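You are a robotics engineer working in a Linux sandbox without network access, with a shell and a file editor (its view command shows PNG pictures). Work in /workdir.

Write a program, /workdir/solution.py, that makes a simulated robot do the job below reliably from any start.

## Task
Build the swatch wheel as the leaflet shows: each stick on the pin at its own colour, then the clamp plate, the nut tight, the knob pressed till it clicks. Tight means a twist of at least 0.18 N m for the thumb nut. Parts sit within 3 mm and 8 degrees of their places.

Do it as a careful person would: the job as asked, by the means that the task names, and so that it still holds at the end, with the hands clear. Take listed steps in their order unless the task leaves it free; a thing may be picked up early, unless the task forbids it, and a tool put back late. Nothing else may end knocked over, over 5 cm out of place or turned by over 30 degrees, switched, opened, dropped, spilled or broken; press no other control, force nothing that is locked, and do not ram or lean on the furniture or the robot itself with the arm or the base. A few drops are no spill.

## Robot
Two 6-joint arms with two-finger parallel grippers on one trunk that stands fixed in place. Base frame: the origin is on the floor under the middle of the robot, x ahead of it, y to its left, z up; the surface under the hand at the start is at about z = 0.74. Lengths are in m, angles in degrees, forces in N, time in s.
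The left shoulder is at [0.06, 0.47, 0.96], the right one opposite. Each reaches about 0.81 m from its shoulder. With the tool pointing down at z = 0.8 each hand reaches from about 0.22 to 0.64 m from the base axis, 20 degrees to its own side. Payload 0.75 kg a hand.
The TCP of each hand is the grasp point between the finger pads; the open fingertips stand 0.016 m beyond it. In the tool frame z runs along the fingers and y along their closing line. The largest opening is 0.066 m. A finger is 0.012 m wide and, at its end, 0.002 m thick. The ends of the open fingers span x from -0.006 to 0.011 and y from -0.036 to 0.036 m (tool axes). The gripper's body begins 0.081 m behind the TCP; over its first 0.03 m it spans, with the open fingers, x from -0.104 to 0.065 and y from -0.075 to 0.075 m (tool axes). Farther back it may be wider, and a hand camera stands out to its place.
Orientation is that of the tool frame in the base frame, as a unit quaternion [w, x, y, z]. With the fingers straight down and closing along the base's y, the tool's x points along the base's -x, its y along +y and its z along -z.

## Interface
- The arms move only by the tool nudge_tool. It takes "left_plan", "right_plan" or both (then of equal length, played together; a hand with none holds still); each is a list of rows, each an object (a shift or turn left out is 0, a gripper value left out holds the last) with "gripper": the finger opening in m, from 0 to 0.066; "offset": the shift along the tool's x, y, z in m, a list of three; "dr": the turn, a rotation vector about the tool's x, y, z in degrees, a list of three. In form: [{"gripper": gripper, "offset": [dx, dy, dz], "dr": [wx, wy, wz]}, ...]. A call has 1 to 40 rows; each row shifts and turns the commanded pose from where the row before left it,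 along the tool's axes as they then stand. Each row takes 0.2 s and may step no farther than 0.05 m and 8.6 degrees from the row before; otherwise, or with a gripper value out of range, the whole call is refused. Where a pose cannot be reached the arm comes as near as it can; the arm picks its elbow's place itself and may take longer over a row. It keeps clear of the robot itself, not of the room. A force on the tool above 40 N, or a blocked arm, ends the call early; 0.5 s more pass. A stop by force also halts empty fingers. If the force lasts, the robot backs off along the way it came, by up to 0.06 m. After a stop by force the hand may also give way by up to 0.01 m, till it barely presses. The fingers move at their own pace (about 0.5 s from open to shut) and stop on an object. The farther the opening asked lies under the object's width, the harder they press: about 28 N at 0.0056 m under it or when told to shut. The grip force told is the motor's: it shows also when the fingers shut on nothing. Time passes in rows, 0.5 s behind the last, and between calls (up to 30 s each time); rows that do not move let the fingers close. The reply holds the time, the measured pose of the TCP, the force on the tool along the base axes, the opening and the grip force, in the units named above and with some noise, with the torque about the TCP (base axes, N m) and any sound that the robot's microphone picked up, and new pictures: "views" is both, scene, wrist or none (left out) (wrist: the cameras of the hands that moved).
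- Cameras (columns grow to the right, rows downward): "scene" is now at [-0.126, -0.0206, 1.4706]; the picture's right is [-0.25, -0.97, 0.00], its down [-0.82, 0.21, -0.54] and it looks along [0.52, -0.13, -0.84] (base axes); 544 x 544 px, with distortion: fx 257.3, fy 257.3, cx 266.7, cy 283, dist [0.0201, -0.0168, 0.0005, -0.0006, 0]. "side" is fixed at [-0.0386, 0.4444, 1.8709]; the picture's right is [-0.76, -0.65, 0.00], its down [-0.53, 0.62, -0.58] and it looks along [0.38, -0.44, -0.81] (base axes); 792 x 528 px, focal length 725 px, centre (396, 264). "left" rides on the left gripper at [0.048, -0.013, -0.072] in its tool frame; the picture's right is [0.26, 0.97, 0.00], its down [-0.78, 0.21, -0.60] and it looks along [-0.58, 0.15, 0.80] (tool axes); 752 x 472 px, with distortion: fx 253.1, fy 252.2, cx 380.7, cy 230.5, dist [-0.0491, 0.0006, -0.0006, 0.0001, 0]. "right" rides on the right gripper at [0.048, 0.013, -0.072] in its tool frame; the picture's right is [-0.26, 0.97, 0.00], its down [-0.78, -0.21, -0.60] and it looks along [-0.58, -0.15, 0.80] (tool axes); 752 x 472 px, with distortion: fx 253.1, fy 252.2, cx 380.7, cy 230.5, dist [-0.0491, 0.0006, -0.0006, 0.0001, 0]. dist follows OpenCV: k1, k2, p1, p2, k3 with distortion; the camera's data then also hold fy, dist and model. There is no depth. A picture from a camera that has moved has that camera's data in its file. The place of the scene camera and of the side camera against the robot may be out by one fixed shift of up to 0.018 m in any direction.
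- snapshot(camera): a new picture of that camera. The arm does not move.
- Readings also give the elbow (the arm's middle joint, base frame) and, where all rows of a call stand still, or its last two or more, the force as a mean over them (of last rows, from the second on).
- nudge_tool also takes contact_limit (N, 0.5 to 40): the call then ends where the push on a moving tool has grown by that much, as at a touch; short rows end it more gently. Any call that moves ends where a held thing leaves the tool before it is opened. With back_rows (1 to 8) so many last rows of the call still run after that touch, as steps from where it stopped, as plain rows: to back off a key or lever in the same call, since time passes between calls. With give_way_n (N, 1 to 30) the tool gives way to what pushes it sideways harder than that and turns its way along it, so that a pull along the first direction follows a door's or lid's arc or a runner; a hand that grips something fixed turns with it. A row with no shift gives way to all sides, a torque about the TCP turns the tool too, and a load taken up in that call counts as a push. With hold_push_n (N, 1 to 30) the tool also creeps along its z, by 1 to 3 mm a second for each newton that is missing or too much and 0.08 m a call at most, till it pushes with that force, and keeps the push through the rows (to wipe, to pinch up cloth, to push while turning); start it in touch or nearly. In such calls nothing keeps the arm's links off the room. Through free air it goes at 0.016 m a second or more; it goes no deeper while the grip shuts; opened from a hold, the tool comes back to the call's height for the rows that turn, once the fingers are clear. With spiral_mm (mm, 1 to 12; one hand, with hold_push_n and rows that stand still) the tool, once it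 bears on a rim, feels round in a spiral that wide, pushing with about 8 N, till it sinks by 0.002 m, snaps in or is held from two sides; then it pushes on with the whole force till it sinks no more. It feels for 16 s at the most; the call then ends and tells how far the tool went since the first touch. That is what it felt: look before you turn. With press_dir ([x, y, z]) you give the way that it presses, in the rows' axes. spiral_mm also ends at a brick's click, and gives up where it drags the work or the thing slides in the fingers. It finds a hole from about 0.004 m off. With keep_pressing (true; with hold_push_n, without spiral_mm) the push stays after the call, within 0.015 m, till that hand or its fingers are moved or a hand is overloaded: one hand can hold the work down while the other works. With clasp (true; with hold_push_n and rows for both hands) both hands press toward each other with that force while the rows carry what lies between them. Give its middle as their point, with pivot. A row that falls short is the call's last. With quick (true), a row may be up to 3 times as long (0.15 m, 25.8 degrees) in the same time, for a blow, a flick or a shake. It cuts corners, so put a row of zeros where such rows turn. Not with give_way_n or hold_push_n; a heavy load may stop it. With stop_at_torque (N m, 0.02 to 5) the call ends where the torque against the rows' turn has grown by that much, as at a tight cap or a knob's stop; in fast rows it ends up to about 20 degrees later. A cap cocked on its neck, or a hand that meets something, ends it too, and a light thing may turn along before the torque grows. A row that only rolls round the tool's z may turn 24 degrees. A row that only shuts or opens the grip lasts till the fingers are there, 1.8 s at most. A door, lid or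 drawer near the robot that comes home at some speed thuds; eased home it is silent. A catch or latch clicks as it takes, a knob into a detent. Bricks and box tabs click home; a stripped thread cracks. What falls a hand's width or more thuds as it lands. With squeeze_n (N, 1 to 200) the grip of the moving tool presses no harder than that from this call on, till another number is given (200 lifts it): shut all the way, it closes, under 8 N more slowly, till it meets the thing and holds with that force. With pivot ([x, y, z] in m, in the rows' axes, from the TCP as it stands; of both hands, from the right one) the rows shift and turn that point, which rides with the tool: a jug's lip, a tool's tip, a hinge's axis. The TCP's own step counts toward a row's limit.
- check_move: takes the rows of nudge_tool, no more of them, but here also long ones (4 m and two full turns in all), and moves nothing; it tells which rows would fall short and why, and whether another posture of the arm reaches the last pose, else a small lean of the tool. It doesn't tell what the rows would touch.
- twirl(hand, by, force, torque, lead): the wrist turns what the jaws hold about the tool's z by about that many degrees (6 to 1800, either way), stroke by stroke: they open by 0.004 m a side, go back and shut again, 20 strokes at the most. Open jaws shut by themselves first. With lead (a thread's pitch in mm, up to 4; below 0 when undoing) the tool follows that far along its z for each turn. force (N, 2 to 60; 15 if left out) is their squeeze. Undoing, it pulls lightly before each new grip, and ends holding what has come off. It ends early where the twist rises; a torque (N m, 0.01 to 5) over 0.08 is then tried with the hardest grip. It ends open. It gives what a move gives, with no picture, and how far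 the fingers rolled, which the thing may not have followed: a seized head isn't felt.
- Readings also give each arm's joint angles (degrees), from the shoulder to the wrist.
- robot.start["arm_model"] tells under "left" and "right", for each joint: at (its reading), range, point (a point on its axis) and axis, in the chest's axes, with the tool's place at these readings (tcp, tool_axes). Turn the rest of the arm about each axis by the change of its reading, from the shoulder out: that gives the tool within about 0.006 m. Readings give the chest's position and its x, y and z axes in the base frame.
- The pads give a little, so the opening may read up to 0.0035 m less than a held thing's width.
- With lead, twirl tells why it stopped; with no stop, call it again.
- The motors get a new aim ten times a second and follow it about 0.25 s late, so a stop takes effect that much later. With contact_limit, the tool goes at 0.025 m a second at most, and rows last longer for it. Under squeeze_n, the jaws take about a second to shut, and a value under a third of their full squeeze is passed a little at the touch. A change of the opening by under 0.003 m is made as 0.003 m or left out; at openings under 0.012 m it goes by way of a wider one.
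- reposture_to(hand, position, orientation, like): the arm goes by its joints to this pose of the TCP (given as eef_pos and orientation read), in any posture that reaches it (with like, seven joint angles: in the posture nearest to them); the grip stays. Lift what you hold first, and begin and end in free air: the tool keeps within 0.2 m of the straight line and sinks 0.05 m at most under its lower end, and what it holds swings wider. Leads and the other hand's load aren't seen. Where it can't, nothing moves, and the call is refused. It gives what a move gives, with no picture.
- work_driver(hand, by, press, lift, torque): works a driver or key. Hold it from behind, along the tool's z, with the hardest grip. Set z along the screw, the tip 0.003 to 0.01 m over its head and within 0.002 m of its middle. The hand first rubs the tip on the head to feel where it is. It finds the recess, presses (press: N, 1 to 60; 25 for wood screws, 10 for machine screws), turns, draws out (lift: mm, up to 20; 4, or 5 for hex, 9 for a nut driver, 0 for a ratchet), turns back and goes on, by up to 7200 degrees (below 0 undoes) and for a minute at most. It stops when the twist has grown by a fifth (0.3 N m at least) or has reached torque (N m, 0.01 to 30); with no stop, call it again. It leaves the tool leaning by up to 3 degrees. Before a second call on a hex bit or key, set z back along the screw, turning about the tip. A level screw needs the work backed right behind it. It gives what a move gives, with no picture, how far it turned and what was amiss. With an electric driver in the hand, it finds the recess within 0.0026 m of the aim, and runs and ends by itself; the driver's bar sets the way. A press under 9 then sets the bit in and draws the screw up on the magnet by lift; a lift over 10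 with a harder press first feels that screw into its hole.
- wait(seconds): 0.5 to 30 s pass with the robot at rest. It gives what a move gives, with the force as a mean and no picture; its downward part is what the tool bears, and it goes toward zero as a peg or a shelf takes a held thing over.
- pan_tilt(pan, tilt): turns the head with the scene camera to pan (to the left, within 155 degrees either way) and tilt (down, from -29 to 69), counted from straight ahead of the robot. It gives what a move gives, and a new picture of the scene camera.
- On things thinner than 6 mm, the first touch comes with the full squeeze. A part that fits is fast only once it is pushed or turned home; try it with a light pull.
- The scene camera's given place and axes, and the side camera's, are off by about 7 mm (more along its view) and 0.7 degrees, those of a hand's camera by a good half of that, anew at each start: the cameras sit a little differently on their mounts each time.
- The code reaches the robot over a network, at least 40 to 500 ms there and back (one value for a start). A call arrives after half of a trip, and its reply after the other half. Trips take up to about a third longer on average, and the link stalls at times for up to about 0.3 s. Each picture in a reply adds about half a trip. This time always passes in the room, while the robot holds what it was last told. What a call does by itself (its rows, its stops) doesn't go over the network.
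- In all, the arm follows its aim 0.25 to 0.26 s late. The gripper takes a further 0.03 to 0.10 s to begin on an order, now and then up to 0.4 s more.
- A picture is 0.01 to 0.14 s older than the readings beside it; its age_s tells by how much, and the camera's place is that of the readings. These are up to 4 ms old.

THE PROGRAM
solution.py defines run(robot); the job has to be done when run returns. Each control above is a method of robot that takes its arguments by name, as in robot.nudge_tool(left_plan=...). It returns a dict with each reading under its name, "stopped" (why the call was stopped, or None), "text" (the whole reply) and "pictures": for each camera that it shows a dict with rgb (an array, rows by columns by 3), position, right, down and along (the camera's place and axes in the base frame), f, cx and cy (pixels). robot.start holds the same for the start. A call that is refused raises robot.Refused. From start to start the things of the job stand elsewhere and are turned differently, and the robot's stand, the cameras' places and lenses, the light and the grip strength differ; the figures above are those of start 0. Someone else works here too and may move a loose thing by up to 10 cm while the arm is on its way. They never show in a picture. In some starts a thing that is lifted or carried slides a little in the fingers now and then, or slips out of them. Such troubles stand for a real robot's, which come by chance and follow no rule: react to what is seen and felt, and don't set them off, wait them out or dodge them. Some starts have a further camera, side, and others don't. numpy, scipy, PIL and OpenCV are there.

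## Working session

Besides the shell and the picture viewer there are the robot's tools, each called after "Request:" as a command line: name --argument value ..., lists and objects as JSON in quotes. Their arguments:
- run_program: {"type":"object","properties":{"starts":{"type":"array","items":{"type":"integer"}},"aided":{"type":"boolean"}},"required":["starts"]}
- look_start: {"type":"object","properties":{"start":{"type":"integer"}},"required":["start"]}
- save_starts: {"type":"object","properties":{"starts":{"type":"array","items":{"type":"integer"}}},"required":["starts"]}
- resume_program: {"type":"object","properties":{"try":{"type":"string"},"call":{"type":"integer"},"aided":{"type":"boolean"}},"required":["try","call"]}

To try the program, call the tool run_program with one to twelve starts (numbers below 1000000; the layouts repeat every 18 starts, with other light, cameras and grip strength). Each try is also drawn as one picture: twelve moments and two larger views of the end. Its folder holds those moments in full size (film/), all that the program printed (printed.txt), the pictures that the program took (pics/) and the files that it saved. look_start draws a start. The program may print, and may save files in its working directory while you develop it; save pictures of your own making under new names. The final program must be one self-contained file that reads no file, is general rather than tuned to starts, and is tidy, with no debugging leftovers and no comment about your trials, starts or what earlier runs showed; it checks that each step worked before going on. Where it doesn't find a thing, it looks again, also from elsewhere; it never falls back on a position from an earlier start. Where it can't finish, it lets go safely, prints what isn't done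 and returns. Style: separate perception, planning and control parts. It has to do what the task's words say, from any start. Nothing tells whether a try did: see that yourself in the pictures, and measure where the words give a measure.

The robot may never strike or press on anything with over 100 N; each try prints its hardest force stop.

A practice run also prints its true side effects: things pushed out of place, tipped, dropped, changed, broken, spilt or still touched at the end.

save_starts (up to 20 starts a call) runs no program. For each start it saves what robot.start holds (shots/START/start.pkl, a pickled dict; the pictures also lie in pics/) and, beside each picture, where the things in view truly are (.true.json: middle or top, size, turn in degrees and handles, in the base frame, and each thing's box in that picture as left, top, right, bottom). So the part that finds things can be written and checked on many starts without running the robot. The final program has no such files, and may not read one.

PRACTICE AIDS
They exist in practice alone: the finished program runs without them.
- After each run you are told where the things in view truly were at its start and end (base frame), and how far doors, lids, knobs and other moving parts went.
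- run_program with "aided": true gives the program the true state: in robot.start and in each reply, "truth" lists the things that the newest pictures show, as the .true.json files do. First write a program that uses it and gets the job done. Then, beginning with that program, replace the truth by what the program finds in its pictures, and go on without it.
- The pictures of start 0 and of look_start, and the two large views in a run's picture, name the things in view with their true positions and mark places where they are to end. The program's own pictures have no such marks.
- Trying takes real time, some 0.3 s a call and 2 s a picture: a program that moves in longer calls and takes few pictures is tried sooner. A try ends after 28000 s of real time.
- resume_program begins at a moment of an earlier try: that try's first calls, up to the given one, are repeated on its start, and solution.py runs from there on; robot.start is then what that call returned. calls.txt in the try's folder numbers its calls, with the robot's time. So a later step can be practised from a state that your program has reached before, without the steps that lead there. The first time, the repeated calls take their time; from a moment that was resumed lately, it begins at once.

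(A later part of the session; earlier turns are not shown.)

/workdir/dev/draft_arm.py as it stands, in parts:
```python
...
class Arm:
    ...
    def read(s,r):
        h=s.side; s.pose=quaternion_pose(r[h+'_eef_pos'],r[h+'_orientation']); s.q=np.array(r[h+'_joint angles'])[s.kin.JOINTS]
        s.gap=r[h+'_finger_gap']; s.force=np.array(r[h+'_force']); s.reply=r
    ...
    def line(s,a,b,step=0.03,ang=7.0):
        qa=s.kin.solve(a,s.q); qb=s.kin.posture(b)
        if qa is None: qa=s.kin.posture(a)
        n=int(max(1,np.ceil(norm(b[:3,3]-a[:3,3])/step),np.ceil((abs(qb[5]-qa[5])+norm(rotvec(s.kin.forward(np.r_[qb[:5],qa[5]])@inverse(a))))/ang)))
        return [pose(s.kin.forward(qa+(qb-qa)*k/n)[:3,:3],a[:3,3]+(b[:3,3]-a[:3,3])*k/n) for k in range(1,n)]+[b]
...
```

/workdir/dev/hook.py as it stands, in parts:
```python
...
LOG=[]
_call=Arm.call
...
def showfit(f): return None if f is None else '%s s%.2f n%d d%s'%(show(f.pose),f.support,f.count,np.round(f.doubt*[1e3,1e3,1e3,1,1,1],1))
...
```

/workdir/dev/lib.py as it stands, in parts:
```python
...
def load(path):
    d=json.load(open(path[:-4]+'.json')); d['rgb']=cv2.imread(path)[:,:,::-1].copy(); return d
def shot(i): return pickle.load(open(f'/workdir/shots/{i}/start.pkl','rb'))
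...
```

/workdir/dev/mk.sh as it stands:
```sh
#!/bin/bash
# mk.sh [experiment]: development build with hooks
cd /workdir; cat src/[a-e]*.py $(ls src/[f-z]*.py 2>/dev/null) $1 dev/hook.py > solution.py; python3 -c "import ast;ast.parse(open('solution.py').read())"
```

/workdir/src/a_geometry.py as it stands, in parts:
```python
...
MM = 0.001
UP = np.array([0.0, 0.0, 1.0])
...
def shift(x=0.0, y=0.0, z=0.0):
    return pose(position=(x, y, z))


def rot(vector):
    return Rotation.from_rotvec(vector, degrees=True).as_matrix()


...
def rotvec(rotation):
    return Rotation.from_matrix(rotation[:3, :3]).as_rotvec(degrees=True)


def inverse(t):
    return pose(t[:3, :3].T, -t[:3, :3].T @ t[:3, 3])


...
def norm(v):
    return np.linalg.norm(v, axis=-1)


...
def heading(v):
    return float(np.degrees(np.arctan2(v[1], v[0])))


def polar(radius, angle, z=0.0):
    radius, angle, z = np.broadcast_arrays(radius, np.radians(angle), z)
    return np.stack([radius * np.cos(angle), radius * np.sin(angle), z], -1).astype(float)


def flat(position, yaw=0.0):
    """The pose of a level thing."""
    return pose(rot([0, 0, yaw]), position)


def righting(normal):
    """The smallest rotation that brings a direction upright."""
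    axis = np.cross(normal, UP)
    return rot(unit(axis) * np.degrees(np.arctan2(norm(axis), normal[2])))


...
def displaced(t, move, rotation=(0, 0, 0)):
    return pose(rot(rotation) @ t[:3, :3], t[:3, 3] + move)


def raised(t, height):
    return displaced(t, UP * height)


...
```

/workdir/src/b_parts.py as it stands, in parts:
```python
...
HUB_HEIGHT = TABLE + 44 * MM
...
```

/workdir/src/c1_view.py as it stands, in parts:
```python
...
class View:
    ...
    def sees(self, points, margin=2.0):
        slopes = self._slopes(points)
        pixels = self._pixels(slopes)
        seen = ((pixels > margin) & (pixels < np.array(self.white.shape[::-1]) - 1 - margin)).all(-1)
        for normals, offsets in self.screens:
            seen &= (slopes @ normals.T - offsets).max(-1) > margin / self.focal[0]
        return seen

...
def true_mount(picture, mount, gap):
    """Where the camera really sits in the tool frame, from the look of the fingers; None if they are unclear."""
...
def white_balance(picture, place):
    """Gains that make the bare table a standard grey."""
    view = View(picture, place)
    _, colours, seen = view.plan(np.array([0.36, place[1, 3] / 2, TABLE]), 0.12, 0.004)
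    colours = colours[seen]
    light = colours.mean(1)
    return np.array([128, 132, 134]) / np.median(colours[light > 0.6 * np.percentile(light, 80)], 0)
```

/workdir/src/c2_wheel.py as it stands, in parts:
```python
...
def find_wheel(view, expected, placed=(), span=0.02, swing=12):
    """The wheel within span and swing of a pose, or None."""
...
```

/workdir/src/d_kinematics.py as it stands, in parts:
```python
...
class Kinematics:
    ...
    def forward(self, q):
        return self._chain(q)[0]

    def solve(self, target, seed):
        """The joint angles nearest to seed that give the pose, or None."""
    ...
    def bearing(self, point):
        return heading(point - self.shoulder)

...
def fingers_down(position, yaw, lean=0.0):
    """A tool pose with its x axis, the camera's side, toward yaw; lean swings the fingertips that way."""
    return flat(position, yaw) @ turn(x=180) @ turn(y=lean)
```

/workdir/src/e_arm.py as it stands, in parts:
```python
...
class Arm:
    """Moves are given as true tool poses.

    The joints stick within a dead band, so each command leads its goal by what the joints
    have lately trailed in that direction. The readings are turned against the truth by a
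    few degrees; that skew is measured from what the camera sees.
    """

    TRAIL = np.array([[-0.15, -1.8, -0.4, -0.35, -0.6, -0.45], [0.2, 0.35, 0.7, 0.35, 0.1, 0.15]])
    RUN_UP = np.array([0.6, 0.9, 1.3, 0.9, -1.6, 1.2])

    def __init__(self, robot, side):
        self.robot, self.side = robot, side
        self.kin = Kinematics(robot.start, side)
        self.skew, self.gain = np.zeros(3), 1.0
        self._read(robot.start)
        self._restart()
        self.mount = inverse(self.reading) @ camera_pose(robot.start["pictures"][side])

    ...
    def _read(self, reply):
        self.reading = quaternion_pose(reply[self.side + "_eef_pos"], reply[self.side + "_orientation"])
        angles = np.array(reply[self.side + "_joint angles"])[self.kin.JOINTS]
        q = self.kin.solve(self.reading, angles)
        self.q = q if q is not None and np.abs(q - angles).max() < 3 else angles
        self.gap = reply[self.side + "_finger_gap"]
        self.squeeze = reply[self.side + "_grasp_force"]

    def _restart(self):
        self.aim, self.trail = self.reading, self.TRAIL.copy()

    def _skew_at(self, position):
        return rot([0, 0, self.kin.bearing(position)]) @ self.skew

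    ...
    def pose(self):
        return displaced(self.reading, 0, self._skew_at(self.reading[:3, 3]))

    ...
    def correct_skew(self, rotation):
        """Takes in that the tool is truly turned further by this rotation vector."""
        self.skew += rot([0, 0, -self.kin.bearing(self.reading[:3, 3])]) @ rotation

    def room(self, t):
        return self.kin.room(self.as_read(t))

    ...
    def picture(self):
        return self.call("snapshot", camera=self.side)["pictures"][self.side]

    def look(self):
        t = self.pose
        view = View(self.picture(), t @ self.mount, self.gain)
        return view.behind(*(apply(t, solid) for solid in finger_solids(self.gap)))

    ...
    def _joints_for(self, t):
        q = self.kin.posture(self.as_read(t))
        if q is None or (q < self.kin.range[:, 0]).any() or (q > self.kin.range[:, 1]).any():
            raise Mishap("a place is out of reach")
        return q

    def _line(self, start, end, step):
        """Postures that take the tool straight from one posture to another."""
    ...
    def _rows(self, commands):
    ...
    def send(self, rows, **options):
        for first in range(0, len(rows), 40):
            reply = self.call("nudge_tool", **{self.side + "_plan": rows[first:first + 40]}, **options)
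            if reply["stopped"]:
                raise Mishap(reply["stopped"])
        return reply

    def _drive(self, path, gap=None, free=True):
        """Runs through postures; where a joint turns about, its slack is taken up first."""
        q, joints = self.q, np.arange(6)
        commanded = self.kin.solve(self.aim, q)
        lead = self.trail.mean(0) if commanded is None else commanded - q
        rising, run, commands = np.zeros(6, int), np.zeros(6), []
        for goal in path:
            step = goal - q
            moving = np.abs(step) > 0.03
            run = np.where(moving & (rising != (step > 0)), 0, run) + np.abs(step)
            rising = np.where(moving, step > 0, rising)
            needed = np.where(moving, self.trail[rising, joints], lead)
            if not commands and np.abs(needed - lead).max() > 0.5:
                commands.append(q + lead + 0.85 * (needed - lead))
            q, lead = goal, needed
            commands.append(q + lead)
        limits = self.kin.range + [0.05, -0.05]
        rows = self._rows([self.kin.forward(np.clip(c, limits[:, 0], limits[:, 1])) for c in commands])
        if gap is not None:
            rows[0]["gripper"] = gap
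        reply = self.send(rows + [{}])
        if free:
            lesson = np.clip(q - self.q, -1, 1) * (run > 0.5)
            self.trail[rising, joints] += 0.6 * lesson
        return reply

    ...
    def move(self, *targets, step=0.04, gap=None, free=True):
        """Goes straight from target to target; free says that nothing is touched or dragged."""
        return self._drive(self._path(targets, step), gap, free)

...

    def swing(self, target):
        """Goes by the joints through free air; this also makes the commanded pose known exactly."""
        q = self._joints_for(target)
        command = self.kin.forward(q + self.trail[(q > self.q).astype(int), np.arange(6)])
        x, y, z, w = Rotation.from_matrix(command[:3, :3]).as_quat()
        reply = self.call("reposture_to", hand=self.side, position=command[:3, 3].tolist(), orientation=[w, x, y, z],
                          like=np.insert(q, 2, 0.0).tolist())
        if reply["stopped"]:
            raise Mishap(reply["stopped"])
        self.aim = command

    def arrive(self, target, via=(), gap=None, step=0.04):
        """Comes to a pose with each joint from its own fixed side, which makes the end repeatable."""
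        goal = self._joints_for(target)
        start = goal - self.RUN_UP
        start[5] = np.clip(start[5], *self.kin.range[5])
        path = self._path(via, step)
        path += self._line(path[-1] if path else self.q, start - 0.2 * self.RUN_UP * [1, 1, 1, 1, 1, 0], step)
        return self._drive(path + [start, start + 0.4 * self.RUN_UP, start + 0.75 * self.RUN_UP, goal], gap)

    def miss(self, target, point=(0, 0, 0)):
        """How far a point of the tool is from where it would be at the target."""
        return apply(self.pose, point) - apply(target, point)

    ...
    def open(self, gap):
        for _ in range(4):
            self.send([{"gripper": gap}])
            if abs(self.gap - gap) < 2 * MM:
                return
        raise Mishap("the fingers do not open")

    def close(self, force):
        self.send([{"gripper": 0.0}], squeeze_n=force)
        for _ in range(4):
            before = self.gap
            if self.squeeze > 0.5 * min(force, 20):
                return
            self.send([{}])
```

```bash
cd /workdir && cat > dev/v2.py <<'E'
exec(open('/workdir/dev/lib.py').read())
L=pickle.load(open('runs/009_start4/log.pkl','rb'))
for e in L:
    if e['name']=='snapshot' or e['n'] not in (38,39,41,42,44,45,48,50,54,56,58,60,61,63,64,65,67,69,88,90,91,92,93,94,96): continue
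    a=np.array(e['r']['right_joint angles'])[[0,1,3,4,5,6]]
    print(e['n'],a,np.round(e['q']-a,2),e['r']['right_eef_pos'],e['r']['right_elbow'])
print(L[41]['kw']); print(L[41]['r']['text'])
s=shot(4); print(s['arm_model']['right']['range'])
E
python3 dev/v2.py | cut -c1-900
```

```text
38 [ 52.8  30.4  80.2   0.7  69.4 132.3] [ 0.   -0.03  0.03  0.07 -0.07 -0.05] [0.3505, -0.0829, 0.8835] [0.183, -0.3079, 1.189]
39 [ 52.9  30.4  80.3   0.3  69.4 132.6] [-0.01  0.03 -0.11 -0.02  0.05 -0.  ] [0.351, -0.0836, 0.8832] [0.183, -0.3079, 1.189]
41 [55.8 54.  37.7  0.5 88.8 15.8] [-0.01  0.12 -0.21 -0.06  0.02 -0.06] [0.3827, 0.0075, 0.8795] [0.2161, -0.24, 1.0881]
42 [55.7 53.3 39.4  0.5 87.9 15.6] [-0.    0.1  -0.22  0.07  0.14 -0.11] [0.3817, 0.0052, 0.8779] [0.215, -0.242, 1.0919]
44 [  61.2   29.5   80.8    0.7   69.5 -139. ] [ 0.05 -0.05  0.14 -0.06 -0.16 -0.07] [0.2896, -0.0468, 0.8878] [0.1559, -0.2949, 1.192]
45 [  61.4   29.9   80.7    0.4   69.5 -138.6] [-0.05  0.06 -0.03  0.03  0.03 -0.06] [0.2895, -0.0466, 0.8848] [0.156, -0.2929, 1.1901]
48 [  24.8   41.5   76.9    0.3   61.5 -156.4] [-0.09  0.03  0.    0.09 -0.01 -0.17] [0.5204, -0.2567, 0.8026] [0.281, -0.368, 1.1452]
50 [  24.7   43.3   76.8    0.6   60.2 -156.2] [-0.05 -0.01 -0.03  0.08 -0.07 -0.12] [0.5207, -0.2562, 0.7876] [0.286, -0.3661, 1.138]
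54 [  25.    43.1   76.5    0.2   60.3 -155.9] [ 0.01 -0.   -0.04  0.02  0.   -0.06] [0.5216, -0.2538, 0.7907] [0.2849, -0.3649, 1.1381]
56 [  25.    36.4   74.2    0.2   69.1 -155.9] [-0.01 -0.06  0.12  0.02 -0.15 -0.05] [0.5198, -0.2548, 0.8609] [0.2651, -0.374, 1.166]
58 [52.2 51.3 56.3  0.6 73.4 52.3] [-0.03  0.11 -0.18  0.09  0.16 -0.04] [0.3978, -0.0311, 0.8106] [0.226, -0.256, 1.1011]
60 [52.3 52.  56.9  0.9 71.1 52.3] [ 0.06  0.09 -0.08 -0.09  0.    0.09] [0.398, -0.0273, 0.8005] [0.2271, -0.254, 1.0981]
61 [52.1 51.9 57.4  1.  70.8 52.3] [ 0.05  0.17 -0.22 -0.07  0.19 -0.05] [0.3984, -0.0294, 0.7989] [0.227, -0.255, 1.098]
63 [52.2 52.  57.1  0.8 70.8 52.3] [ 0.04  0.09 -0.19 -0.09  0.14  0.11] [0.3992, -0.0281, 0.8] [0.2269, -0.2541, 1.098]
64 [52.5 52.4 56.5  0.5 71.1 52.5] [-0.07  0.14 -0.14  0.06  0.12 -0.08] [0.3985, -0.0268, 0.7984] [0.2271, -0.2531, 1.096]
65 [52.3 52.4 56.5  0.6 71.5 52.5] [-0.03  0.05 -0.05  0.01  0.04 -0.02] [0.3988, -0.0287, 0.7988] [0.2282, -0.2531, 1.096]
67 [52.3 52.5 57.6  0.7 70.1 52.2] [ 0.03 -0.01 -0.12 -0.13  0.05  0.11] [0.3981, -0.029, 0.7933] [0.2282, -0.2531, 1.096]
69 [52.2 52.7 56.4  0.9 69.8 52.4] [-0.02  0.03 -0.03  0.03  0.04 -0.13] [0.4021, -0.0242, 0.7965] [0.2281, -0.2531, 1.0941]
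88 [ 58.9  57.8  43.9   0.3  78.6 -12.4] [-0.05  0.13 -0.27  0.09  0.21  0.09] [0.358, 0.0258, 0.8091] [0.208, -0.2259, 1.07]
90 [ 58.8  58.3  44.1   0.4  77.4 -13.5] [-0.05 -0.07  0.23 -0.02 -0.21  0.09] [0.3598, 0.0266, 0.8024] [0.209, -0.2251, 1.0671]
91 [ 58.7  58.3  45.    0.5  76.8 -13.2] [-0.02  0.06 -0.12  0.01  0.03  0.01] [0.3591, 0.0251, 0.7983] [0.209, -0.2251, 1.0671]
92 [ 58.9  58.1  45.1   0.2  76.6 -13. ] [-0.03  0.06 -0.07  0.07  0.01 -0.01] [0.3585, 0.0262, 0.7996] [0.208, -0.225, 1.0679]
93 [ 58.8  58.2  44.2   0.4  77.5 -13.2] [ 0.04  0.01 -0.05  0.02  0.    0.03] [0.3588, 0.027, 0.8036] [0.208, -0.225, 1.0679]
94 [ 58.7  58.3  44.8   0.4  76.7 -13.4] [ 0.    0.01 -0.14  0.09  0.03 -0.08] [0.3598, 0.0264, 0.7999] [0.2089, -0.225, 1.0671]
96 [ 58.7  58.5  44.4   0.6  76.9 -13.4] [-0.03  0.07 -0.18  0.04  0.08  0.01] [0.3599, 0.0269, 0.7996] [0.2088, -0.225, 1.0659]
{'right_plan': [{'offset': [-0.004604614785676253, -0.0020566945407795023, -0.01818873761253914], 'dr': [0.010186917523988086, -2.017947964816976, -0.37946290516067294]}, {'offset': [-0.0032848223184927527, -0.012228216988211305, -0.02605864669492386], 'dr': [0.8225178432542998, -1.5293314079166518, -0.5365975889747799]}, {'offset': [0.0062426825848269085, 0.005421283231574259, 0.025737594293727906], 'dr': [-0.2034458330679706, 2.610033598097702, -0.386048401126897]}, {'offset': [0.0009284320693543902, 0.0035685450785003514, 0.006329918048911254], 'dr': [-0.29118329422502115, 0.32372865168111575, 0.8858915384315375]}, {'offset': [0.0009094894033302992, 0.0030600984563019795, 0.005553346490498656], 'dr': [-0.2501400959979722, 0.28763718512555403, 0.2190916768400401]}, {'offset': [0.0006838984931749614, 0.0021528291634911323, 0.003975857437029884], 'dr': [-0.17662807962539262, 0.2070744043
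clock: 61.9
left_eef_pos: [0.3231, 0.3328, 0.8565]
left_orientation: [-0.007, 0.712, 0.702, -0.001]
left_force: [6.7, -3.8, -3.2]
left_ft_torque: [0.02, 0.03, 0.04]
left_finger_gap: 0.0659
left_grasp_force: 0.1
left_joint angles: [27.7, 3.1, 0.0, 128.7, -0.3, 48.9, -63.0]
left_elbow: [0.1271, 0.435, 1.256]
right_eef_pos: [0.3817, 0.0052, 0.8779]
right_orientation: [-0.007, -0.343, 0.939, 0.001]
right_force: [5.0, 7.1, 2.6]
right_ft_torque: [-0.24, 0.03, 0.02]
right_finger_gap: 0.0659
right_grasp_force: 0.0
right_joint angles: [55.7, 53.3, 0.0, 39.4, 0.5, 87.9, 15.6]
right_elbow: [0.215, -0.242, 1.0919]
right joints allow a turn about the tool's z of: [160.0, -190.0]
chest position: [-0.0001, 0.0001, 0.9601]
chest axes: [[1.0, 0.0, 0.0], [0.0, 1.0, 0.0], [0.0, 0.0, 1.0]]
head pan, tilt: [-0.4, 45.9]
[[-175.0, 175.0], [-104.0, 70.0], [0.0, 0.0], [2.0, 178.0], [-175.0, 175.0], [-105.0, 126.0], [-175.0, 175.0]]
```

```bash
cd /workdir && cat > dev/e6.py <<'E'


def leaning(position,yaw,toward,lean): return pose(rot(polar(lean,toward-90))@fingers_down(position,yaw)[:3,:3],position)
def run(robot):
    T={}
    def truth(r):
        for t in r.get('truth',[]): T[t['name']]=t
    def tr(n): truth(LOG[-1]['r']); return T[n]['centre'],T[n]['yaw'],T[n]['tilt']
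    truth(robot.start)
    Arm.TRAIL=np.array([[-0.1,-2.6,-0.7,-0.3,-0.3,-0.3],[0.12,-0.45,0.1,0.3,0.1,0.3]])
    A={h:Arm(robot,h) for h in('left','right')}
    for h,sg in(('left',1),('right',-1)):
        a=A[h]; a.swing(fingers_down([0.33,0.33*sg,0.86],90*sg))
        p=a.picture(); m=true_mount(p,a.mount,a.gap)
        if m is not None: a.mount=m
        a.gain=white_balance(p,a.pose@a.mount)
    R,L=A['right'],A['left']
    # ramps
    R.swing(fingers_down([0.38,-0.05,0.86],200)); R.move(raised(R.pose,-0.04),free=False)
    qc=R.q+R.trail.mean(0); out=[]
    def go(dq,tag):
        nonlocal qc
        qc=qc+dq; r=_call(R,'nudge_tool',right_plan=R._rows([R.kin.forward(qc)]))
        out.append((tag,qc.copy(),R.q.copy(),r['right_force'],r['right_ft_torque'],r['clock'],r['right_joint angles']))
    go(0,'start')
    for j,st,n in((2,0.2,10),(4,0.1,8),(3,0.1,8),(0,0.05,6),(1,0.3,7)):
        for sg,k in((1,n),(-1,2*n),(1,n)):
            for i in range(k): go(np.eye(6)[j]*st*sg,j)
    pickle.dump(out,open('ramps.pkl','wb'))
    R.move(raised(R.pose,0.05),free=False)
    # wheel
    def see(a,w,placed=(),level=True,**kw):
        v=a.look(); f=find_wheel(v,w,placed,**kw); print('wheel',showfit(f),'truth',tr('swatch wheel base'))
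        if f is None: return w
        if level:
            rel=inverse(a.pose)@f.pose; a.correct_skew(rotvec(righting(f.pose[:3,2]))); w=a.pose@rel
            return flat(w[:3,3],heading(w[:3,0]))
        return f.pose
    c=T['swatch wheel base']['centre']; w=flat([c[0],c[1],HUB_HEIGHT],0)
    def post(a,w,yaw=None):
        b=a.kin.bearing(w[:3,3])+180
        for lean in range(0,-56,-4):
            g=fingers_down(w[:3,3]+UP*0.022,b,lean)@shift(-0.005)
            if a.room(g)>5 and a.room(raised(g,0.045))>5: return g,lean
    g,lean=post(R,w)
    R.swing(raised(g,0.11)@shift(0,0,-0.05)); w=see(R,w,span=0.13,swing=180)
    g,lean=post(R,w); R.move(raised(g,0.045),gap=0.03,free=False); w=see(R,w)
    g,lean=post(R,w); R.move(g,step=0.015,free=False); R.close(200)
    rel=inverse(w)@R.pose; p0=R.pose
    for dz in(0.005,0.01,0.02):
        R.send(R._rows([raised(R.aim,0.02 if dz==0.005 else 0.008)])+[{},{},{}]); see(R,R.pose@inverse(rel),level=False)
    goal=flat([0.44,-0.02,w[2,3]],heading(w[:3,0])+10)
    R.move(raised(goal@rel,R.pose[2,3]-p0[2,3]),step=0.012,free=False); w=see(R,R.pose@inverse(rel),level=False)
    R.move(raised(R.pose,p0[2,3]-R.pose[2,3]),step=0.005,free=False)
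    R.open(0.03); R.move(raised(R.pose,0.05),gap=0.066,free=False); w=see(R,flat(w[:3,3],heading(w[:3,0])))
    g,lean=post(R,w); R.move(raised(g,0.045),gap=0.03,free=False); w=see(R,w); g,lean=post(R,w); R.move(g,step=0.015,free=False); R.close(200)
    rel=inverse(w)@R.pose; p0=R.pose; goal=flat([0.315,-0.03,w[2,3]],heading(w[:3,0])-30)
    R.send(R._rows([raised(R.aim,0.036)])+[{},{},{}]); see(R,R.pose@inverse(rel),level=False)
    R.move(raised(goal@rel,R.pose[2,3]-p0[2,3]),step=0.012,free=False); w=see(R,R.pose@inverse(rel),level=False)
    R.move(raised(R.pose,p0[2,3]-R.pose[2,3]),step=0.005,free=False)
    R.open(0.03); R.move(raised(R.pose,0.05),gap=0.066,free=False); w=see(R,flat(w[:3,3],heading(w[:3,0])))
    # round parts
    for a,n,top,gap,stage in((R,'thumb nut',0.758,0.05,(0.36,-0.27)),(R,'gem knob',0.765,0.05,(0.36,-0.36)),(L,'clamp plate',0.766,0.04,(0.34,0.27))):
        c=np.array(T[n]['centre']); b=a.kin.bearing(c); c[2]=top-0.009
        def grip(c):
            b=a.kin.bearing(c)
            for lean in range(0,50,3):
                g=leaning(c,b+180,b,lean)@shift(-0.004,0,-0.014)
                if a.room(g)>8 and a.room(raised(g,0.04))>5: return g,lean
        g,lean=grip(c); print(n,'lean',lean)
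        a.move(raised(a.pose,0.88-a.pose[2,3]),free=False); a.swing(raised(g,0.06)@shift(0,0,-0.05)); a.look(); print(tr(n))
        c[:2]=T[n]['centre'][:2]; g,lean=grip(c)
        a.move(raised(g,0.03),gap=0.066,free=False); a.look(); a.move(g,gap=gap,step=0.008,free=False); a.look(); a.close(200); a.look(); print(tr(n))
        a.move(raised(a.pose,0.06),step=0.02,free=False); a.look(); print(tr(n))
        c2=np.array([*stage,c[2]-(0.006 if n!='gem knob' else 0.006)]); g2=flat(c2,a.kin.bearing(c2))@inverse(flat(c,b))@g
        a.move(raised(g2,0.06),raised(g2,0.02),free=False); a.move(g2,step=0.005,free=False); a.look(); a.open(gap); a.move(raised(a.pose,0.05),gap=0.066,free=False)
        g,lean=grip(c2); a.move(raised(g,0.03),free=False); a.look(); print(tr(n))
        a.move(raised(g,0.1),free=False); a.look()
E
dev/mk.sh dev/e6.py
```

```text
(no output)
```

Request:
run_program --starts '[4]' --aided true

```text
start 4: the program crashed; ended at 155 s after 183 calls; force stops 0; side effects: none; picture: runs/010_start4/film.png
truly, at the start (base frame, m): swatch wheel base middle [0.57, -0.015, 0.784], turned -88.0 degrees; swatch stick middle [0.508, -0.256, 0.759], turned -179.0 degrees; swatch stick middle [0.496, 0.295, 0.759], turned 180.0 degrees; swatch stick middle [0.507, -0.186, 0.759], turned -179.0 degrees; swatch stick middle [0.496, 0.225, 0.759], turned 180.0 degrees; swatch stick middle [0.509, -0.326, 0.759], turned -179.0 degrees; swatch stick middle [0.496, 0.33, 0.759], turned 180.0 degrees; swatch stick middle [0.507, -0.221, 0.759], turned -179.0 degrees; swatch stick middle [0.496, 0.19, 0.759], turned 180.0 degrees; swatch stick middle [0.508, -0.291, 0.759], turned -179.0 degrees; swatch stick middle [0.496, 0.26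, 0.759], turned 180.0 degrees; clamp plate middle [0.627, 0.232, 0.756], turned 88.0 degrees; thumb nut middle [0.62, -0.188, 0.752], turned -152.0 degrees; gem knob middle [0.576, -0.41, 0.752], turned -26.0 degrees; left swatch board middle [0.545, 0.26, 0.748], turned -90.0 degrees; right swatch board middle [0.557, -0.256, 0.748], turned -89.0 degrees
truly, at the end (base frame, m): swatch wheel base middle [0.437, -0.027, 0.784], turned -91.0 degrees; swatch stick middle [0.508, -0.256, 0.759], turned -179.0 degrees; swatch stick middle [0.496, 0.295, 0.759], turned 180.0 degrees; swatch stick middle [0.507, -0.186, 0.759], turned -179.0 degrees; swatch stick middle [0.496, 0.225, 0.759], turned 180.0 degrees; swatch stick middle [0.509, -0.326, 0.759], turned -179.0 degrees; swatch stick middle [0.496, 0.33, 0.759], turned 180.0 degrees; swatch stick middle [0.507, -0.221, 0.759], turned -179.0 degrees; swatch stick middle [0.496, 0.19, 0.759], turned 180.0 degrees; swatch stick middle [0.508, -0.291, 0.759], turned -179.0 degrees; swatch stick middle [0.496, 0.26, 0.759], turned 180.0 degrees; clamp plate middle [0.627, 0.232, 0.756], turned 88.0 degrees; thumb nut middle [0.62, -0.188, 0.752], turned -152.0 degrees; gem knob middle [0.576, -0.41, 0.752], turned -26.0 degrees; left swatch board middle [0.545, 0.26, 0.748], turned -90.0 degrees; right swatch board middle [0.557, -0.256, 0.748], turned -89.0 degrees
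 804.2] e [-0.1 -2.6 -1.   0.1  0.5  0.1] q [42 61 43  0 46  0] F [0.0, -0.7, -6.4] g 5.1 33
  [17] picture
wheel [565.8 -18.9 783.7] tilt(-0.0 0.0) yaw 2.0 s0.89 n181 d[0.1 0.  0.1 0.1 0.1 0.1] truth ([0.565, -0.019, 0.784], -88.0, 0)
  [18 146] r 4 [565.5 -18.6 804.4] e [-0.1 -3.  -1.5  0.1  0.3  0.1] q [42 61 43  0 48  0] F [-7.6, -8.4, -11.0] g 5.1 33
  [19] picture
wheel [562.8 -21.  783.9] tilt(-0.1 -0.0) yaw 2.0 s0.90 n181 d[0.  0.  0.1 0.1 0.1 0.1] truth ([0.563, -0.021, 0.784], -88.0, 0)
  [20 150] r 13 [453.5 -27.3 802.8] e [ 1.6 -2.8  0.3  0.3 -0.4  0.2] q [48 41 84  4 23 -6] F [14.2, 6.9, 0.8] g 5.1 33
  [21] picture
wheel [455.6 -24.9 783.7] tilt(-0.1 0.0) yaw -0.7 s0.90 n189 d[0.1 0.1 0.1 0.1 0.1 0.1] truth ([0.455, -0.024, 0.785], -90.0, 0)
  [22 151] r 2 [450.3 -25.7 802.8] e [ 1.2 -2.6  0.1  0.4  0.2  0.1] q [48 41 84  4 23 -6] F [11.7, 4.1, -0.6] g 5.1 33
  [23 152] r 1 [442.6 -19.9 802.9] e [ 0.4 -2.6 -0.  -0.3  0.1  0.5] q [49 41 84  5 24 -6] F [7.2, 5.5, -5.1] g 30.2 0
  [24 154] r 4 [436.4 -29.5 804.8] e [ 0.5 -7.2 -1.  -0.   0.3  0.2] q [49 41 83  3 30 -5] F [17.3, 16.8, -23.6] g 55.5 0
  [25] picture
wheel [437.9 -27.5 783.6] tilt(-0.1 0.1) yaw -1.0 s0.86 n196 d[0.1 0.  0.1 0.1 0.1 0.1] truth ([0.437, -0.027, 0.784], -91.0, 0)
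  [26 155] r 8 [436.2 -29.7 804.6] e [0. 0. 0. 0. 0. 0.] q [49 40 83  3 30 -5] F [-3.1, -4.0, -0.4] g 45.4 0 stops so far: 1 stopped in row 1 (right hand): the arm was blocked; the commanded pose is now the measured one
Traceback (most recent call last):
  File "solution.py", line 865, in run
    try: _run(robot)
         ~~~~^^^^^^^
  File "solution.py", line 820, in run
    g,lean=post(R,w); R.move(raised(g,0.045),gap=0.03,free=False); w=see(R,w); g,lean=post(R,w); R.move(g,step=0.015,free=False); R.close(200)
                      ~~~~~~^^^^^^^^^^^^^^^^^^^^^^^^^^^^^^^^^^^^^
  File "solution.py", line 710, in move
    return self._drive(self._path(targets, step), gap, free)
           ~~~~~~~~~~~^^^^^^^^^^^^^^^^^^^^^^^^^^^^^^^^^^^^^^
  File "solution.py", line 696, in _drive
    reply = self.send(rows + [{}])
  File "solution.py", line 673, in send
    raise Mishap(reply["stopped"])
<run_path>.Mishap: stopped in row 1 (right hand): the arm was blocked; the commanded pose is now the measured one
```

```bash
cd /workdir && cut -c1-190 runs/010_start4/printed.txt | sed -n 5,24p; cat > dev/v3.py <<'E'
import pickle,numpy as np,cv2
np.set_printoptions(precision=2,suppress=True,linewidth=200,sign=' ')
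o=pickle.load(open('runs/010_start4/ramps.pkl','rb'))
qc=np.array([x[1] for x in o]); q=np.array([x[2] for x in o]); F=np.array([x[3] for x in o])
W=1500;H=170;im=np.full((H*7,W,3),255,np.uint8)
for j in range(6):
    sc=[150,30,35,70,70,70][j]
    cv2.line(im,(0,H*j+H//2),(W,H*j+H//2),(200,200,200))
    cv2.putText(im,'j%d %.2f deg per 50px'%(j,50/sc),(5,H*j+15),0,0.5,(0,0,0))
    for d,col in((qc,(255,0,0)),(q,(0,0,255))):
        p=np.c_[np.arange(len(q))*9+30,H*j+H//2-(d[:,j]-(qc[0,j]+q[0,j])/2)*sc].astype(np.int32); cv2.polylines(im,[p],0,col,1,cv2.LINE_AA)
        for u in p: cv2.circle(im,tuple(map(int,u)),2,col,-1)
for k,col in enumerate(((0,0,255),(0,160,0),(255,0,0))):
    p=np.c_[np.arange(len(q))*9+30,H*6+H//2-F[:,k]*5].astype(np.int32); cv2.polylines(im,[p],0,col,1,cv2.LINE_AA)
cv2.imwrite('v/ramps.png',im); print(q[0])
E
python3 dev/v3.py
```

```text
  [5 7] r reposture_to [380.4 -50.4 860.6] e [-25.4 -39.8  60.9   0.4 -23.6 -95.5] q [53 41 67  0 72 33] F [-8.7, -11.4, -1.4] g 65.9 0
  [6 8] r 3 [380.6 -49.9 821.1] e [ 0.1 -0.4  0.1 -0.2 -0.2  0.3] q [53 44 69  0 67 33] F [0.8, 1.8, 3.6] g 65.9 0
  [7 135] r 4 [380.9 -48.2 879.1] e [-0.1 -2.7 -0.7 -0.   0.  -0.3] q [53 39 66  0 74 33] F [0.0, -1.0, -5.7] g 65.9 0
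  [8 137] r reposture_to [552.  -30.6 960.2] e [11.  -8.9 20.6 -0.4 15.2 32.5] q [42 45 45  0 59  0] F [-12.7, -10.9, -1.1] g 65.9 0
  [9] picture
wheel [568.9 -14.3 783.2] tilt(0.4 0.4) yaw 2.1 s0.98 n158 d[0.3 0.3 0.5 0.5 0.4 0.3] truth ([0.57, -0.015, 0.784], -88.0, 0)
  [10 139] r 4 [572.6 -12.  851.7] e [ 0.2 -0.  -1.7 -0.3  0.2  0.2] q [42 58 40  0 50  0] F [-13.5, -12.2, 0.5] g 30.1 0
  [11] picture
wheel [570.9 -14.3 783.5] tilt(-0.2 -0.5) yaw 2.3 s0.94 n205 d[0.1 0.1 0.1 0.2 0.1 0.1] truth ([0.57, -0.015, 0.784], -88.0, 0)
  [12 141] r 5 [571.8 -12.8 804.2] e [-0.1 -0.7 -0.   0.  -0.6  0.3] q [42 62 43  1 44  0] F [-3.2, -2.3, 2.8] g 30.1 0
  [13 142] r 1 [573.1 -12.9 804.1] e [-0.  -0.7 -0.2 -0.  -0.   0.3] q [42 62 43  1 44  0] F [6.4, 6.1, 10.1] g 5.0 33
  [14 143] r 4 [570.9 -14.6 804.4] e [-0.1 -1.9 -1.2  0.1  1.5  0.1] q [42 61 43  0 44  0] F [10.2, 9.4, -2.7] g 5.1 33
  [15] picture
wheel [568.7 -16.7 783.8] tilt(-0.2 -0.0) yaw 2.1 s0.90 n186 d[0.  0.  0.1 0.1 0.1 0.1] truth ([0.568, -0.016, 0.784], -88.0, 0)
  [16 145] r 4 [568.3 -16.6 804.2] e [-0.1 -2.6 -1.   0.1  0.5  0.1] q [42 61 43  0 46  0] F [0.0, -0.7, -6.4] g 5.1 33
  [17] picture
wheel [565.8 -18.9 783.7] tilt(-0.0 0.0) yaw 2.0 s0.89 n181 d[0.1 0.  0.1 0.1 0.1 0.1] truth ([0.565, -0.019, 0.784], -88.0, 0)
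  [18 146] r 4 [565.5 -18.6 804.4] e [-0.1 -3.  -1.5  0.1  0.3  0.1] q [42 61 43  0 48  0] F [-7.6, -8.4, -11.0] g 5.1 33
  [19] picture
wheel [562.8 -21.  783.9] tilt(-0.1 -0.0) yaw 2.0 s0.90 n181 d[0.  0.  0.1 0.1 0.1 0.1] truth ([0.563, -0.021, 0.784], -88.0, 0)
[52.56 43.61 69.01 -0.13 66.92 32.52]
```

View /workdir/v/ramps.png

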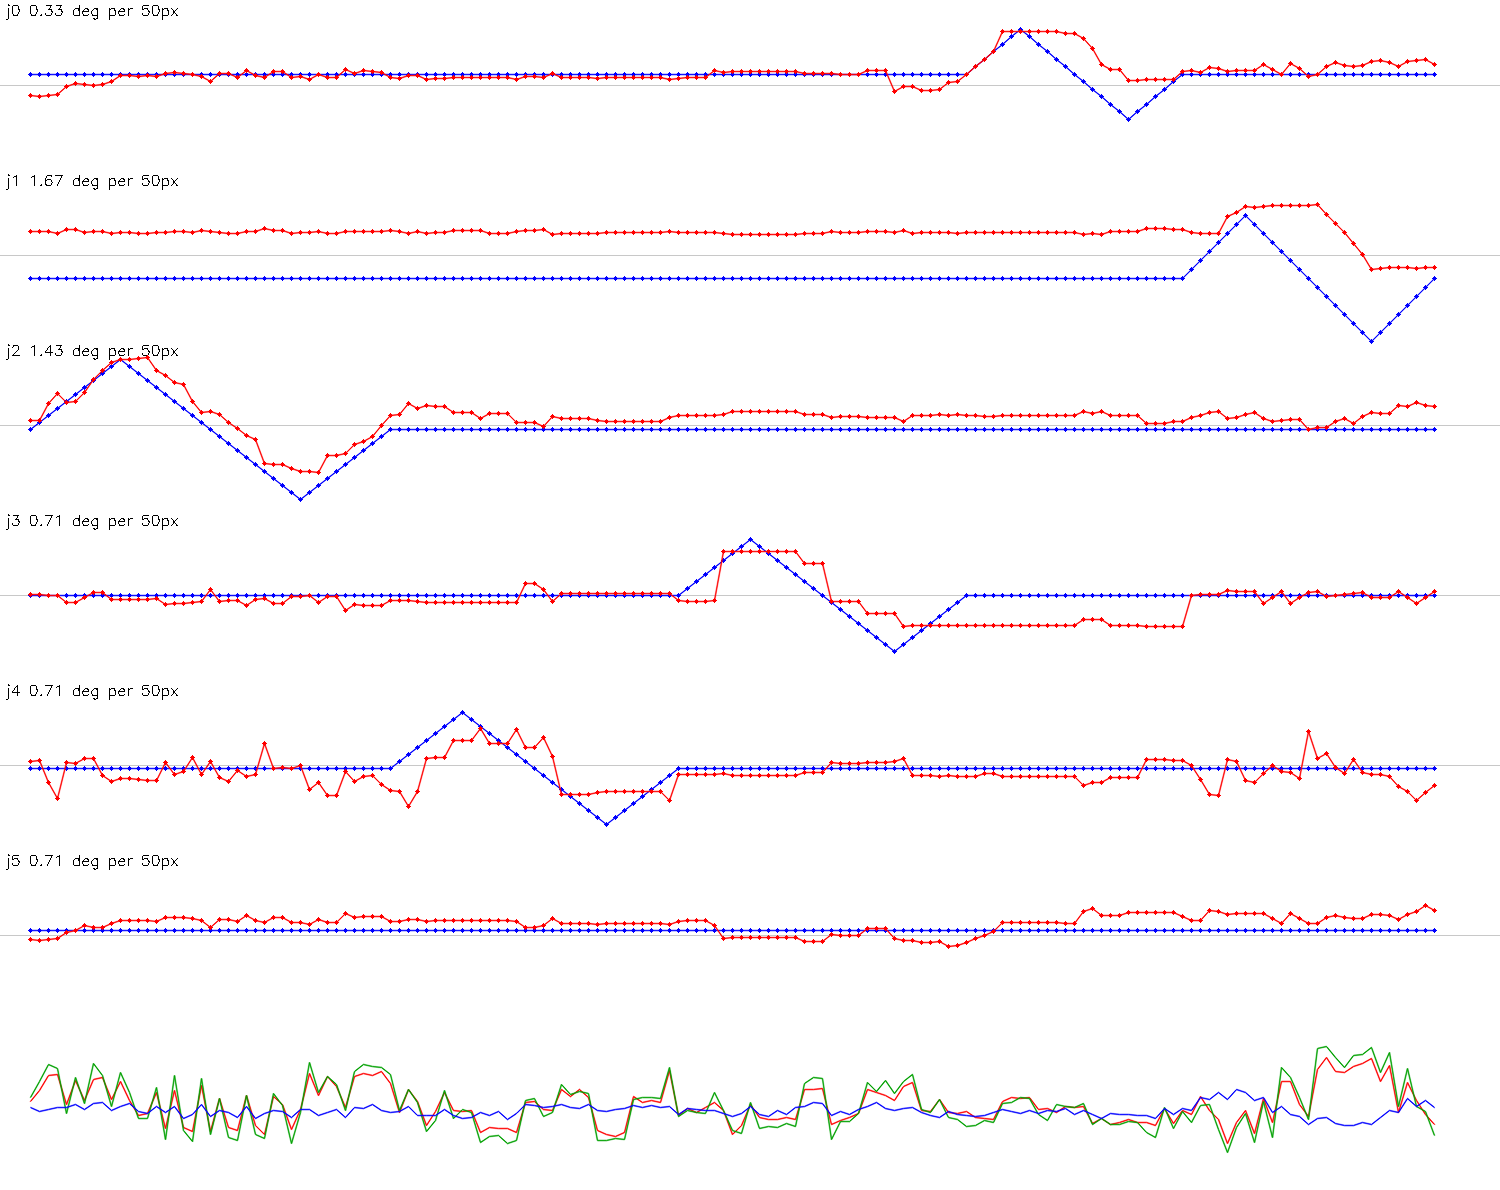

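```bash
cd /workdir && python3 - <<'E'
s=open('src/e_arm.py').read()
s=s.replace('''    The joints stick within a dead band, so each command leads its goal by what the joints
    have lately trailed in that direction. The readings are turned against the truth by a
    few degrees; that skew is measured from what the camera sees.
    """

    TRAIL = np.array([[-0.15, -1.8, -0.4, -0.35, -0.6, -0.45], [0.2, 0.35, 0.7, 0.35, 0.1, 0.15]])
''','''    The joints stick within a dead band, so each command leads its goal by what the joints
    trail in that direction. The readings are turned against the truth by a few degrees;
    that skew is measured from what the camera sees.
    """

    TRAIL = np.array([[-0.1, -2.6, -0.7, -0.2, -0.2, -0.25], [0.1, -0.45, 0.0, 0.25, 0.15, 0.25]])
''')
s=s.replace('''        self.skew, self.gain = np.zeros(3), 1.0
        self._read(robot.start)
        self._restart()
''','''        self.skew, self.gain, self.trail = np.zeros(3), 1.0, self.TRAIL.copy()
        self._read(robot.start)
        self.aim = self.reading
''')
s=s.replace('''    def _restart(self):
        self.aim, self.trail = self.reading, self.TRAIL.copy()

''','')
s=s.replace("            self._restart()\n","            self.aim = self.reading\n")
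a=s.index('    def _drive('); b=s.index('    def swing(')
s=s[:a]+'''    def _drive(self, path, gap=None):
        """Runs through postures; where a joint turns about, its slack is taken up first."""
        q, commands = self.q, []
        commanded = self.kin.solve(self.aim, q)
        lead = self.trail.mean(0) if commanded is None else commanded - q
        for goal in path:
            step = goal - q
            needed = np.where(np.abs(step) > 0.03, np.where(step > 0, self.trail[1], self.trail[0]), lead)
            if not commands and np.abs(needed - lead).max() > 0.5:
                commands.append(q + lead + 0.85 * (needed - lead))
            q, lead = goal, needed
            commands.append(q + lead)
        limits = self.kin.range + [0.05, -0.05]
        rows = self._rows([self.kin.forward(np.clip(c, limits[:, 0], limits[:, 1])) for c in commands])
        if gap is not None:
            rows[0]["gripper"] = gap
        return self.send(rows + [{}])

    def _path(self, targets, step):
        path = [self.q]
        for target in targets:
            path += self._line(path[-1], self._joints_for(target), step)
        return path[1:]

    def move(self, *targets, step=0.04, gap=None):
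        """Goes straight from target to target."""
        return self._drive(self._path(targets, step), gap)

    def nudge(self, move, step=0.004, **options):
        """Shifts the command as it stands, so that the joints stay loaded as they are."""
        move = rot(-self._skew_at(self.reading[:3, 3])) @ move if False else np.asarray(move, float)
        count = int(np.ceil(norm(move) / step))
        return self.send(self._rows([displaced(self.aim, move * k / count) for k in range(1, count + 1)]) + [{}],
                         **options)

    def lower(self, target, within=MM, point=(0, 0, 0)):
        """Comes down the last millimetres in steps, since the joints cannot go back as finely."""
        for share in (0.7, 1.0, 1.0):
            height = self.miss(target, point)[2]
            if height < within:
                break
            self.nudge(-UP * max(share * height, height - 3 * MM))

'''+s[b:]
s=s.replace("        move = rot(-self._skew_at(self.reading[:3, 3])) @ move if False else np.asarray(move, float)\n","")
s=s.replace('''        return self._drive(path + [start, start + 0.4 * self.RUN_UP, start + 0.75 * self.RUN_UP, goal], gap)
''','''        self._drive(path + [start, start + 0.4 * self.RUN_UP, start + 0.75 * self.RUN_UP, goal], gap)
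        used = (self.RUN_UP > 0).astype(int), np.arange(6)
        change = self.trail[used] - self.TRAIL[used] + 0.3 * np.clip(goal - self.q, -0.6, 0.6)
        self.trail[used] = self.TRAIL[used] + np.clip(change, -self.DRIFT, self.DRIFT)
''')
s=s.replace('''    RUN_UP =''','''    DRIFT = np.array([0.15, 0.9, 0.4, 0.3, 0.3, 0.3])
    RUN_UP =''')
open('src/e_arm.py','w').write(s)
s=open('src/d_kinematics.py').read().rstrip()+'''


def leaning(t, toward, lean):
    """The pose tipped about its origin, so that the fingertips swing toward a heading."""
    return displaced(t, 0, polar(lean, toward - 90))
'''
open('src/d_kinematics.py','w').write(s)
E
cat > dev/e7.py <<'E'


def run(robot):
    T={}
    def truth(r):
        for t in r.get('truth',[]): T[t['name']]=t
    def tr(n): truth(LOG[-1]['r']); return T[n]['centre'],T[n]['yaw'],T[n]['tilt']
    truth(robot.start)
    A={h:Arm(robot,h) for h in('left','right')}
    for h,sg in(('left',1),('right',-1)):
        a=A[h]; a.swing(fingers_down([0.33,0.33*sg,0.86],90*sg))
        p=a.picture(); m=true_mount(p,a.mount,a.gap)
        if m is not None: a.mount=m
        a.gain=white_balance(p,a.pose@a.mount)
    R,L=A['right'],A['left']
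    def see(a,w,placed=(),level=True,**kw):
        v=a.look(); f=find_wheel(v,w,placed,**kw); print('wheel',showfit(f),'truth',tr('swatch wheel base'))
        if f is None: return w
        if level:
            rel=inverse(a.pose)@f.pose; a.correct_skew(rotvec(righting(f.pose[:3,2]))); w=a.pose@rel
            return flat(w[:3,3],heading(w[:3,0]))
        return f.pose
    c=T['swatch wheel base']['centre']; w=flat([c[0],c[1],HUB_HEIGHT],0)
    def post(a,w,yaw=None):
        b=a.kin.bearing(w[:3,3])+180
        for lean in range(0,-56,-4):
            g=fingers_down(w[:3,3]+UP*0.027,b,lean)@shift(-0.004)
            if a.room(g)>5 and a.room(raised(g,0.04))>5: return g,lean
    g,lean=post(R,w)
    R.swing(raised(g,0.11)@shift(0,0,-0.05)); w=see(R,w,span=0.13,swing=180)
    for goal in([0.43,-0.02],[0.315,-0.03]):
        g,lean=post(R,w); R.move(raised(g,0.04),gap=0.03); w=see(R,w)
        g,lean=post(R,w); R.move(g,step=0.015); R.close(200)
        R.move(displaced(R.pose,np.r_[goal-w[:2,3],0]),step=0.012)
        R.open(0.03); R.move(raised(R.pose,0.045)); R.open(0.066); w=see(R,flat([*goal,w[2,3]],heading(w[:3,0])),span=0.03,swing=28)
    # round parts
    for a,n,top,gap,stage in((R,'thumb nut',0.758,0.05,(0.36,-0.27)),(R,'gem knob',0.765,0.05,(0.36,-0.36)),(L,'clamp plate',0.766,0.04,(0.34,0.27))):
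        c=np.array(T[n]['centre']); b=a.kin.bearing(c); c[2]=top-0.009
        def grip(c):
            b=a.kin.bearing(c)
            for lean in range(0,50,3):
                g=leaning(fingers_down(c,b+180),b,lean)@shift(-0.004,0,-0.014)
                if a.room(g)>8 and a.room(raised(g,0.04))>5: return g,lean
        g,lean=grip(c); print(n,'lean',lean)
        a.move(raised(a.pose,0.88-a.pose[2,3])); a.swing(raised(g,0.06)@shift(0,0,-0.05)); a.look(); print(tr(n))
        c[:2]=T[n]['centre'][:2]; g,lean=grip(c)
        a.arrive(raised(g,0.03),gap=0.066); a.look(); a.open(gap); a.lower(g); a.look(); a.close(200); a.look(); print(tr(n))
        a.move(raised(a.pose,0.06),step=0.02); a.look(); print(tr(n))
        c2=np.array([*stage,c[2]-(0.006 if n!='gem knob' else 0.0)]); g2=flat(c2,a.kin.bearing(c2))@inverse(flat(c,b))@g
        a.arrive(raised(g2,0.015),via=[raised(g2,0.06)]); a.lower(g2); a.look(); a.open(gap); a.move(raised(a.pose,0.05))
        g,lean=grip(c2); a.move(raised(g,0.03),gap=0.066); a.look(); print(tr(n))
        a.move(raised(g,0.1)); a.look()
E
dev/mk.sh dev/e7.py
```

```text
(no output)
```

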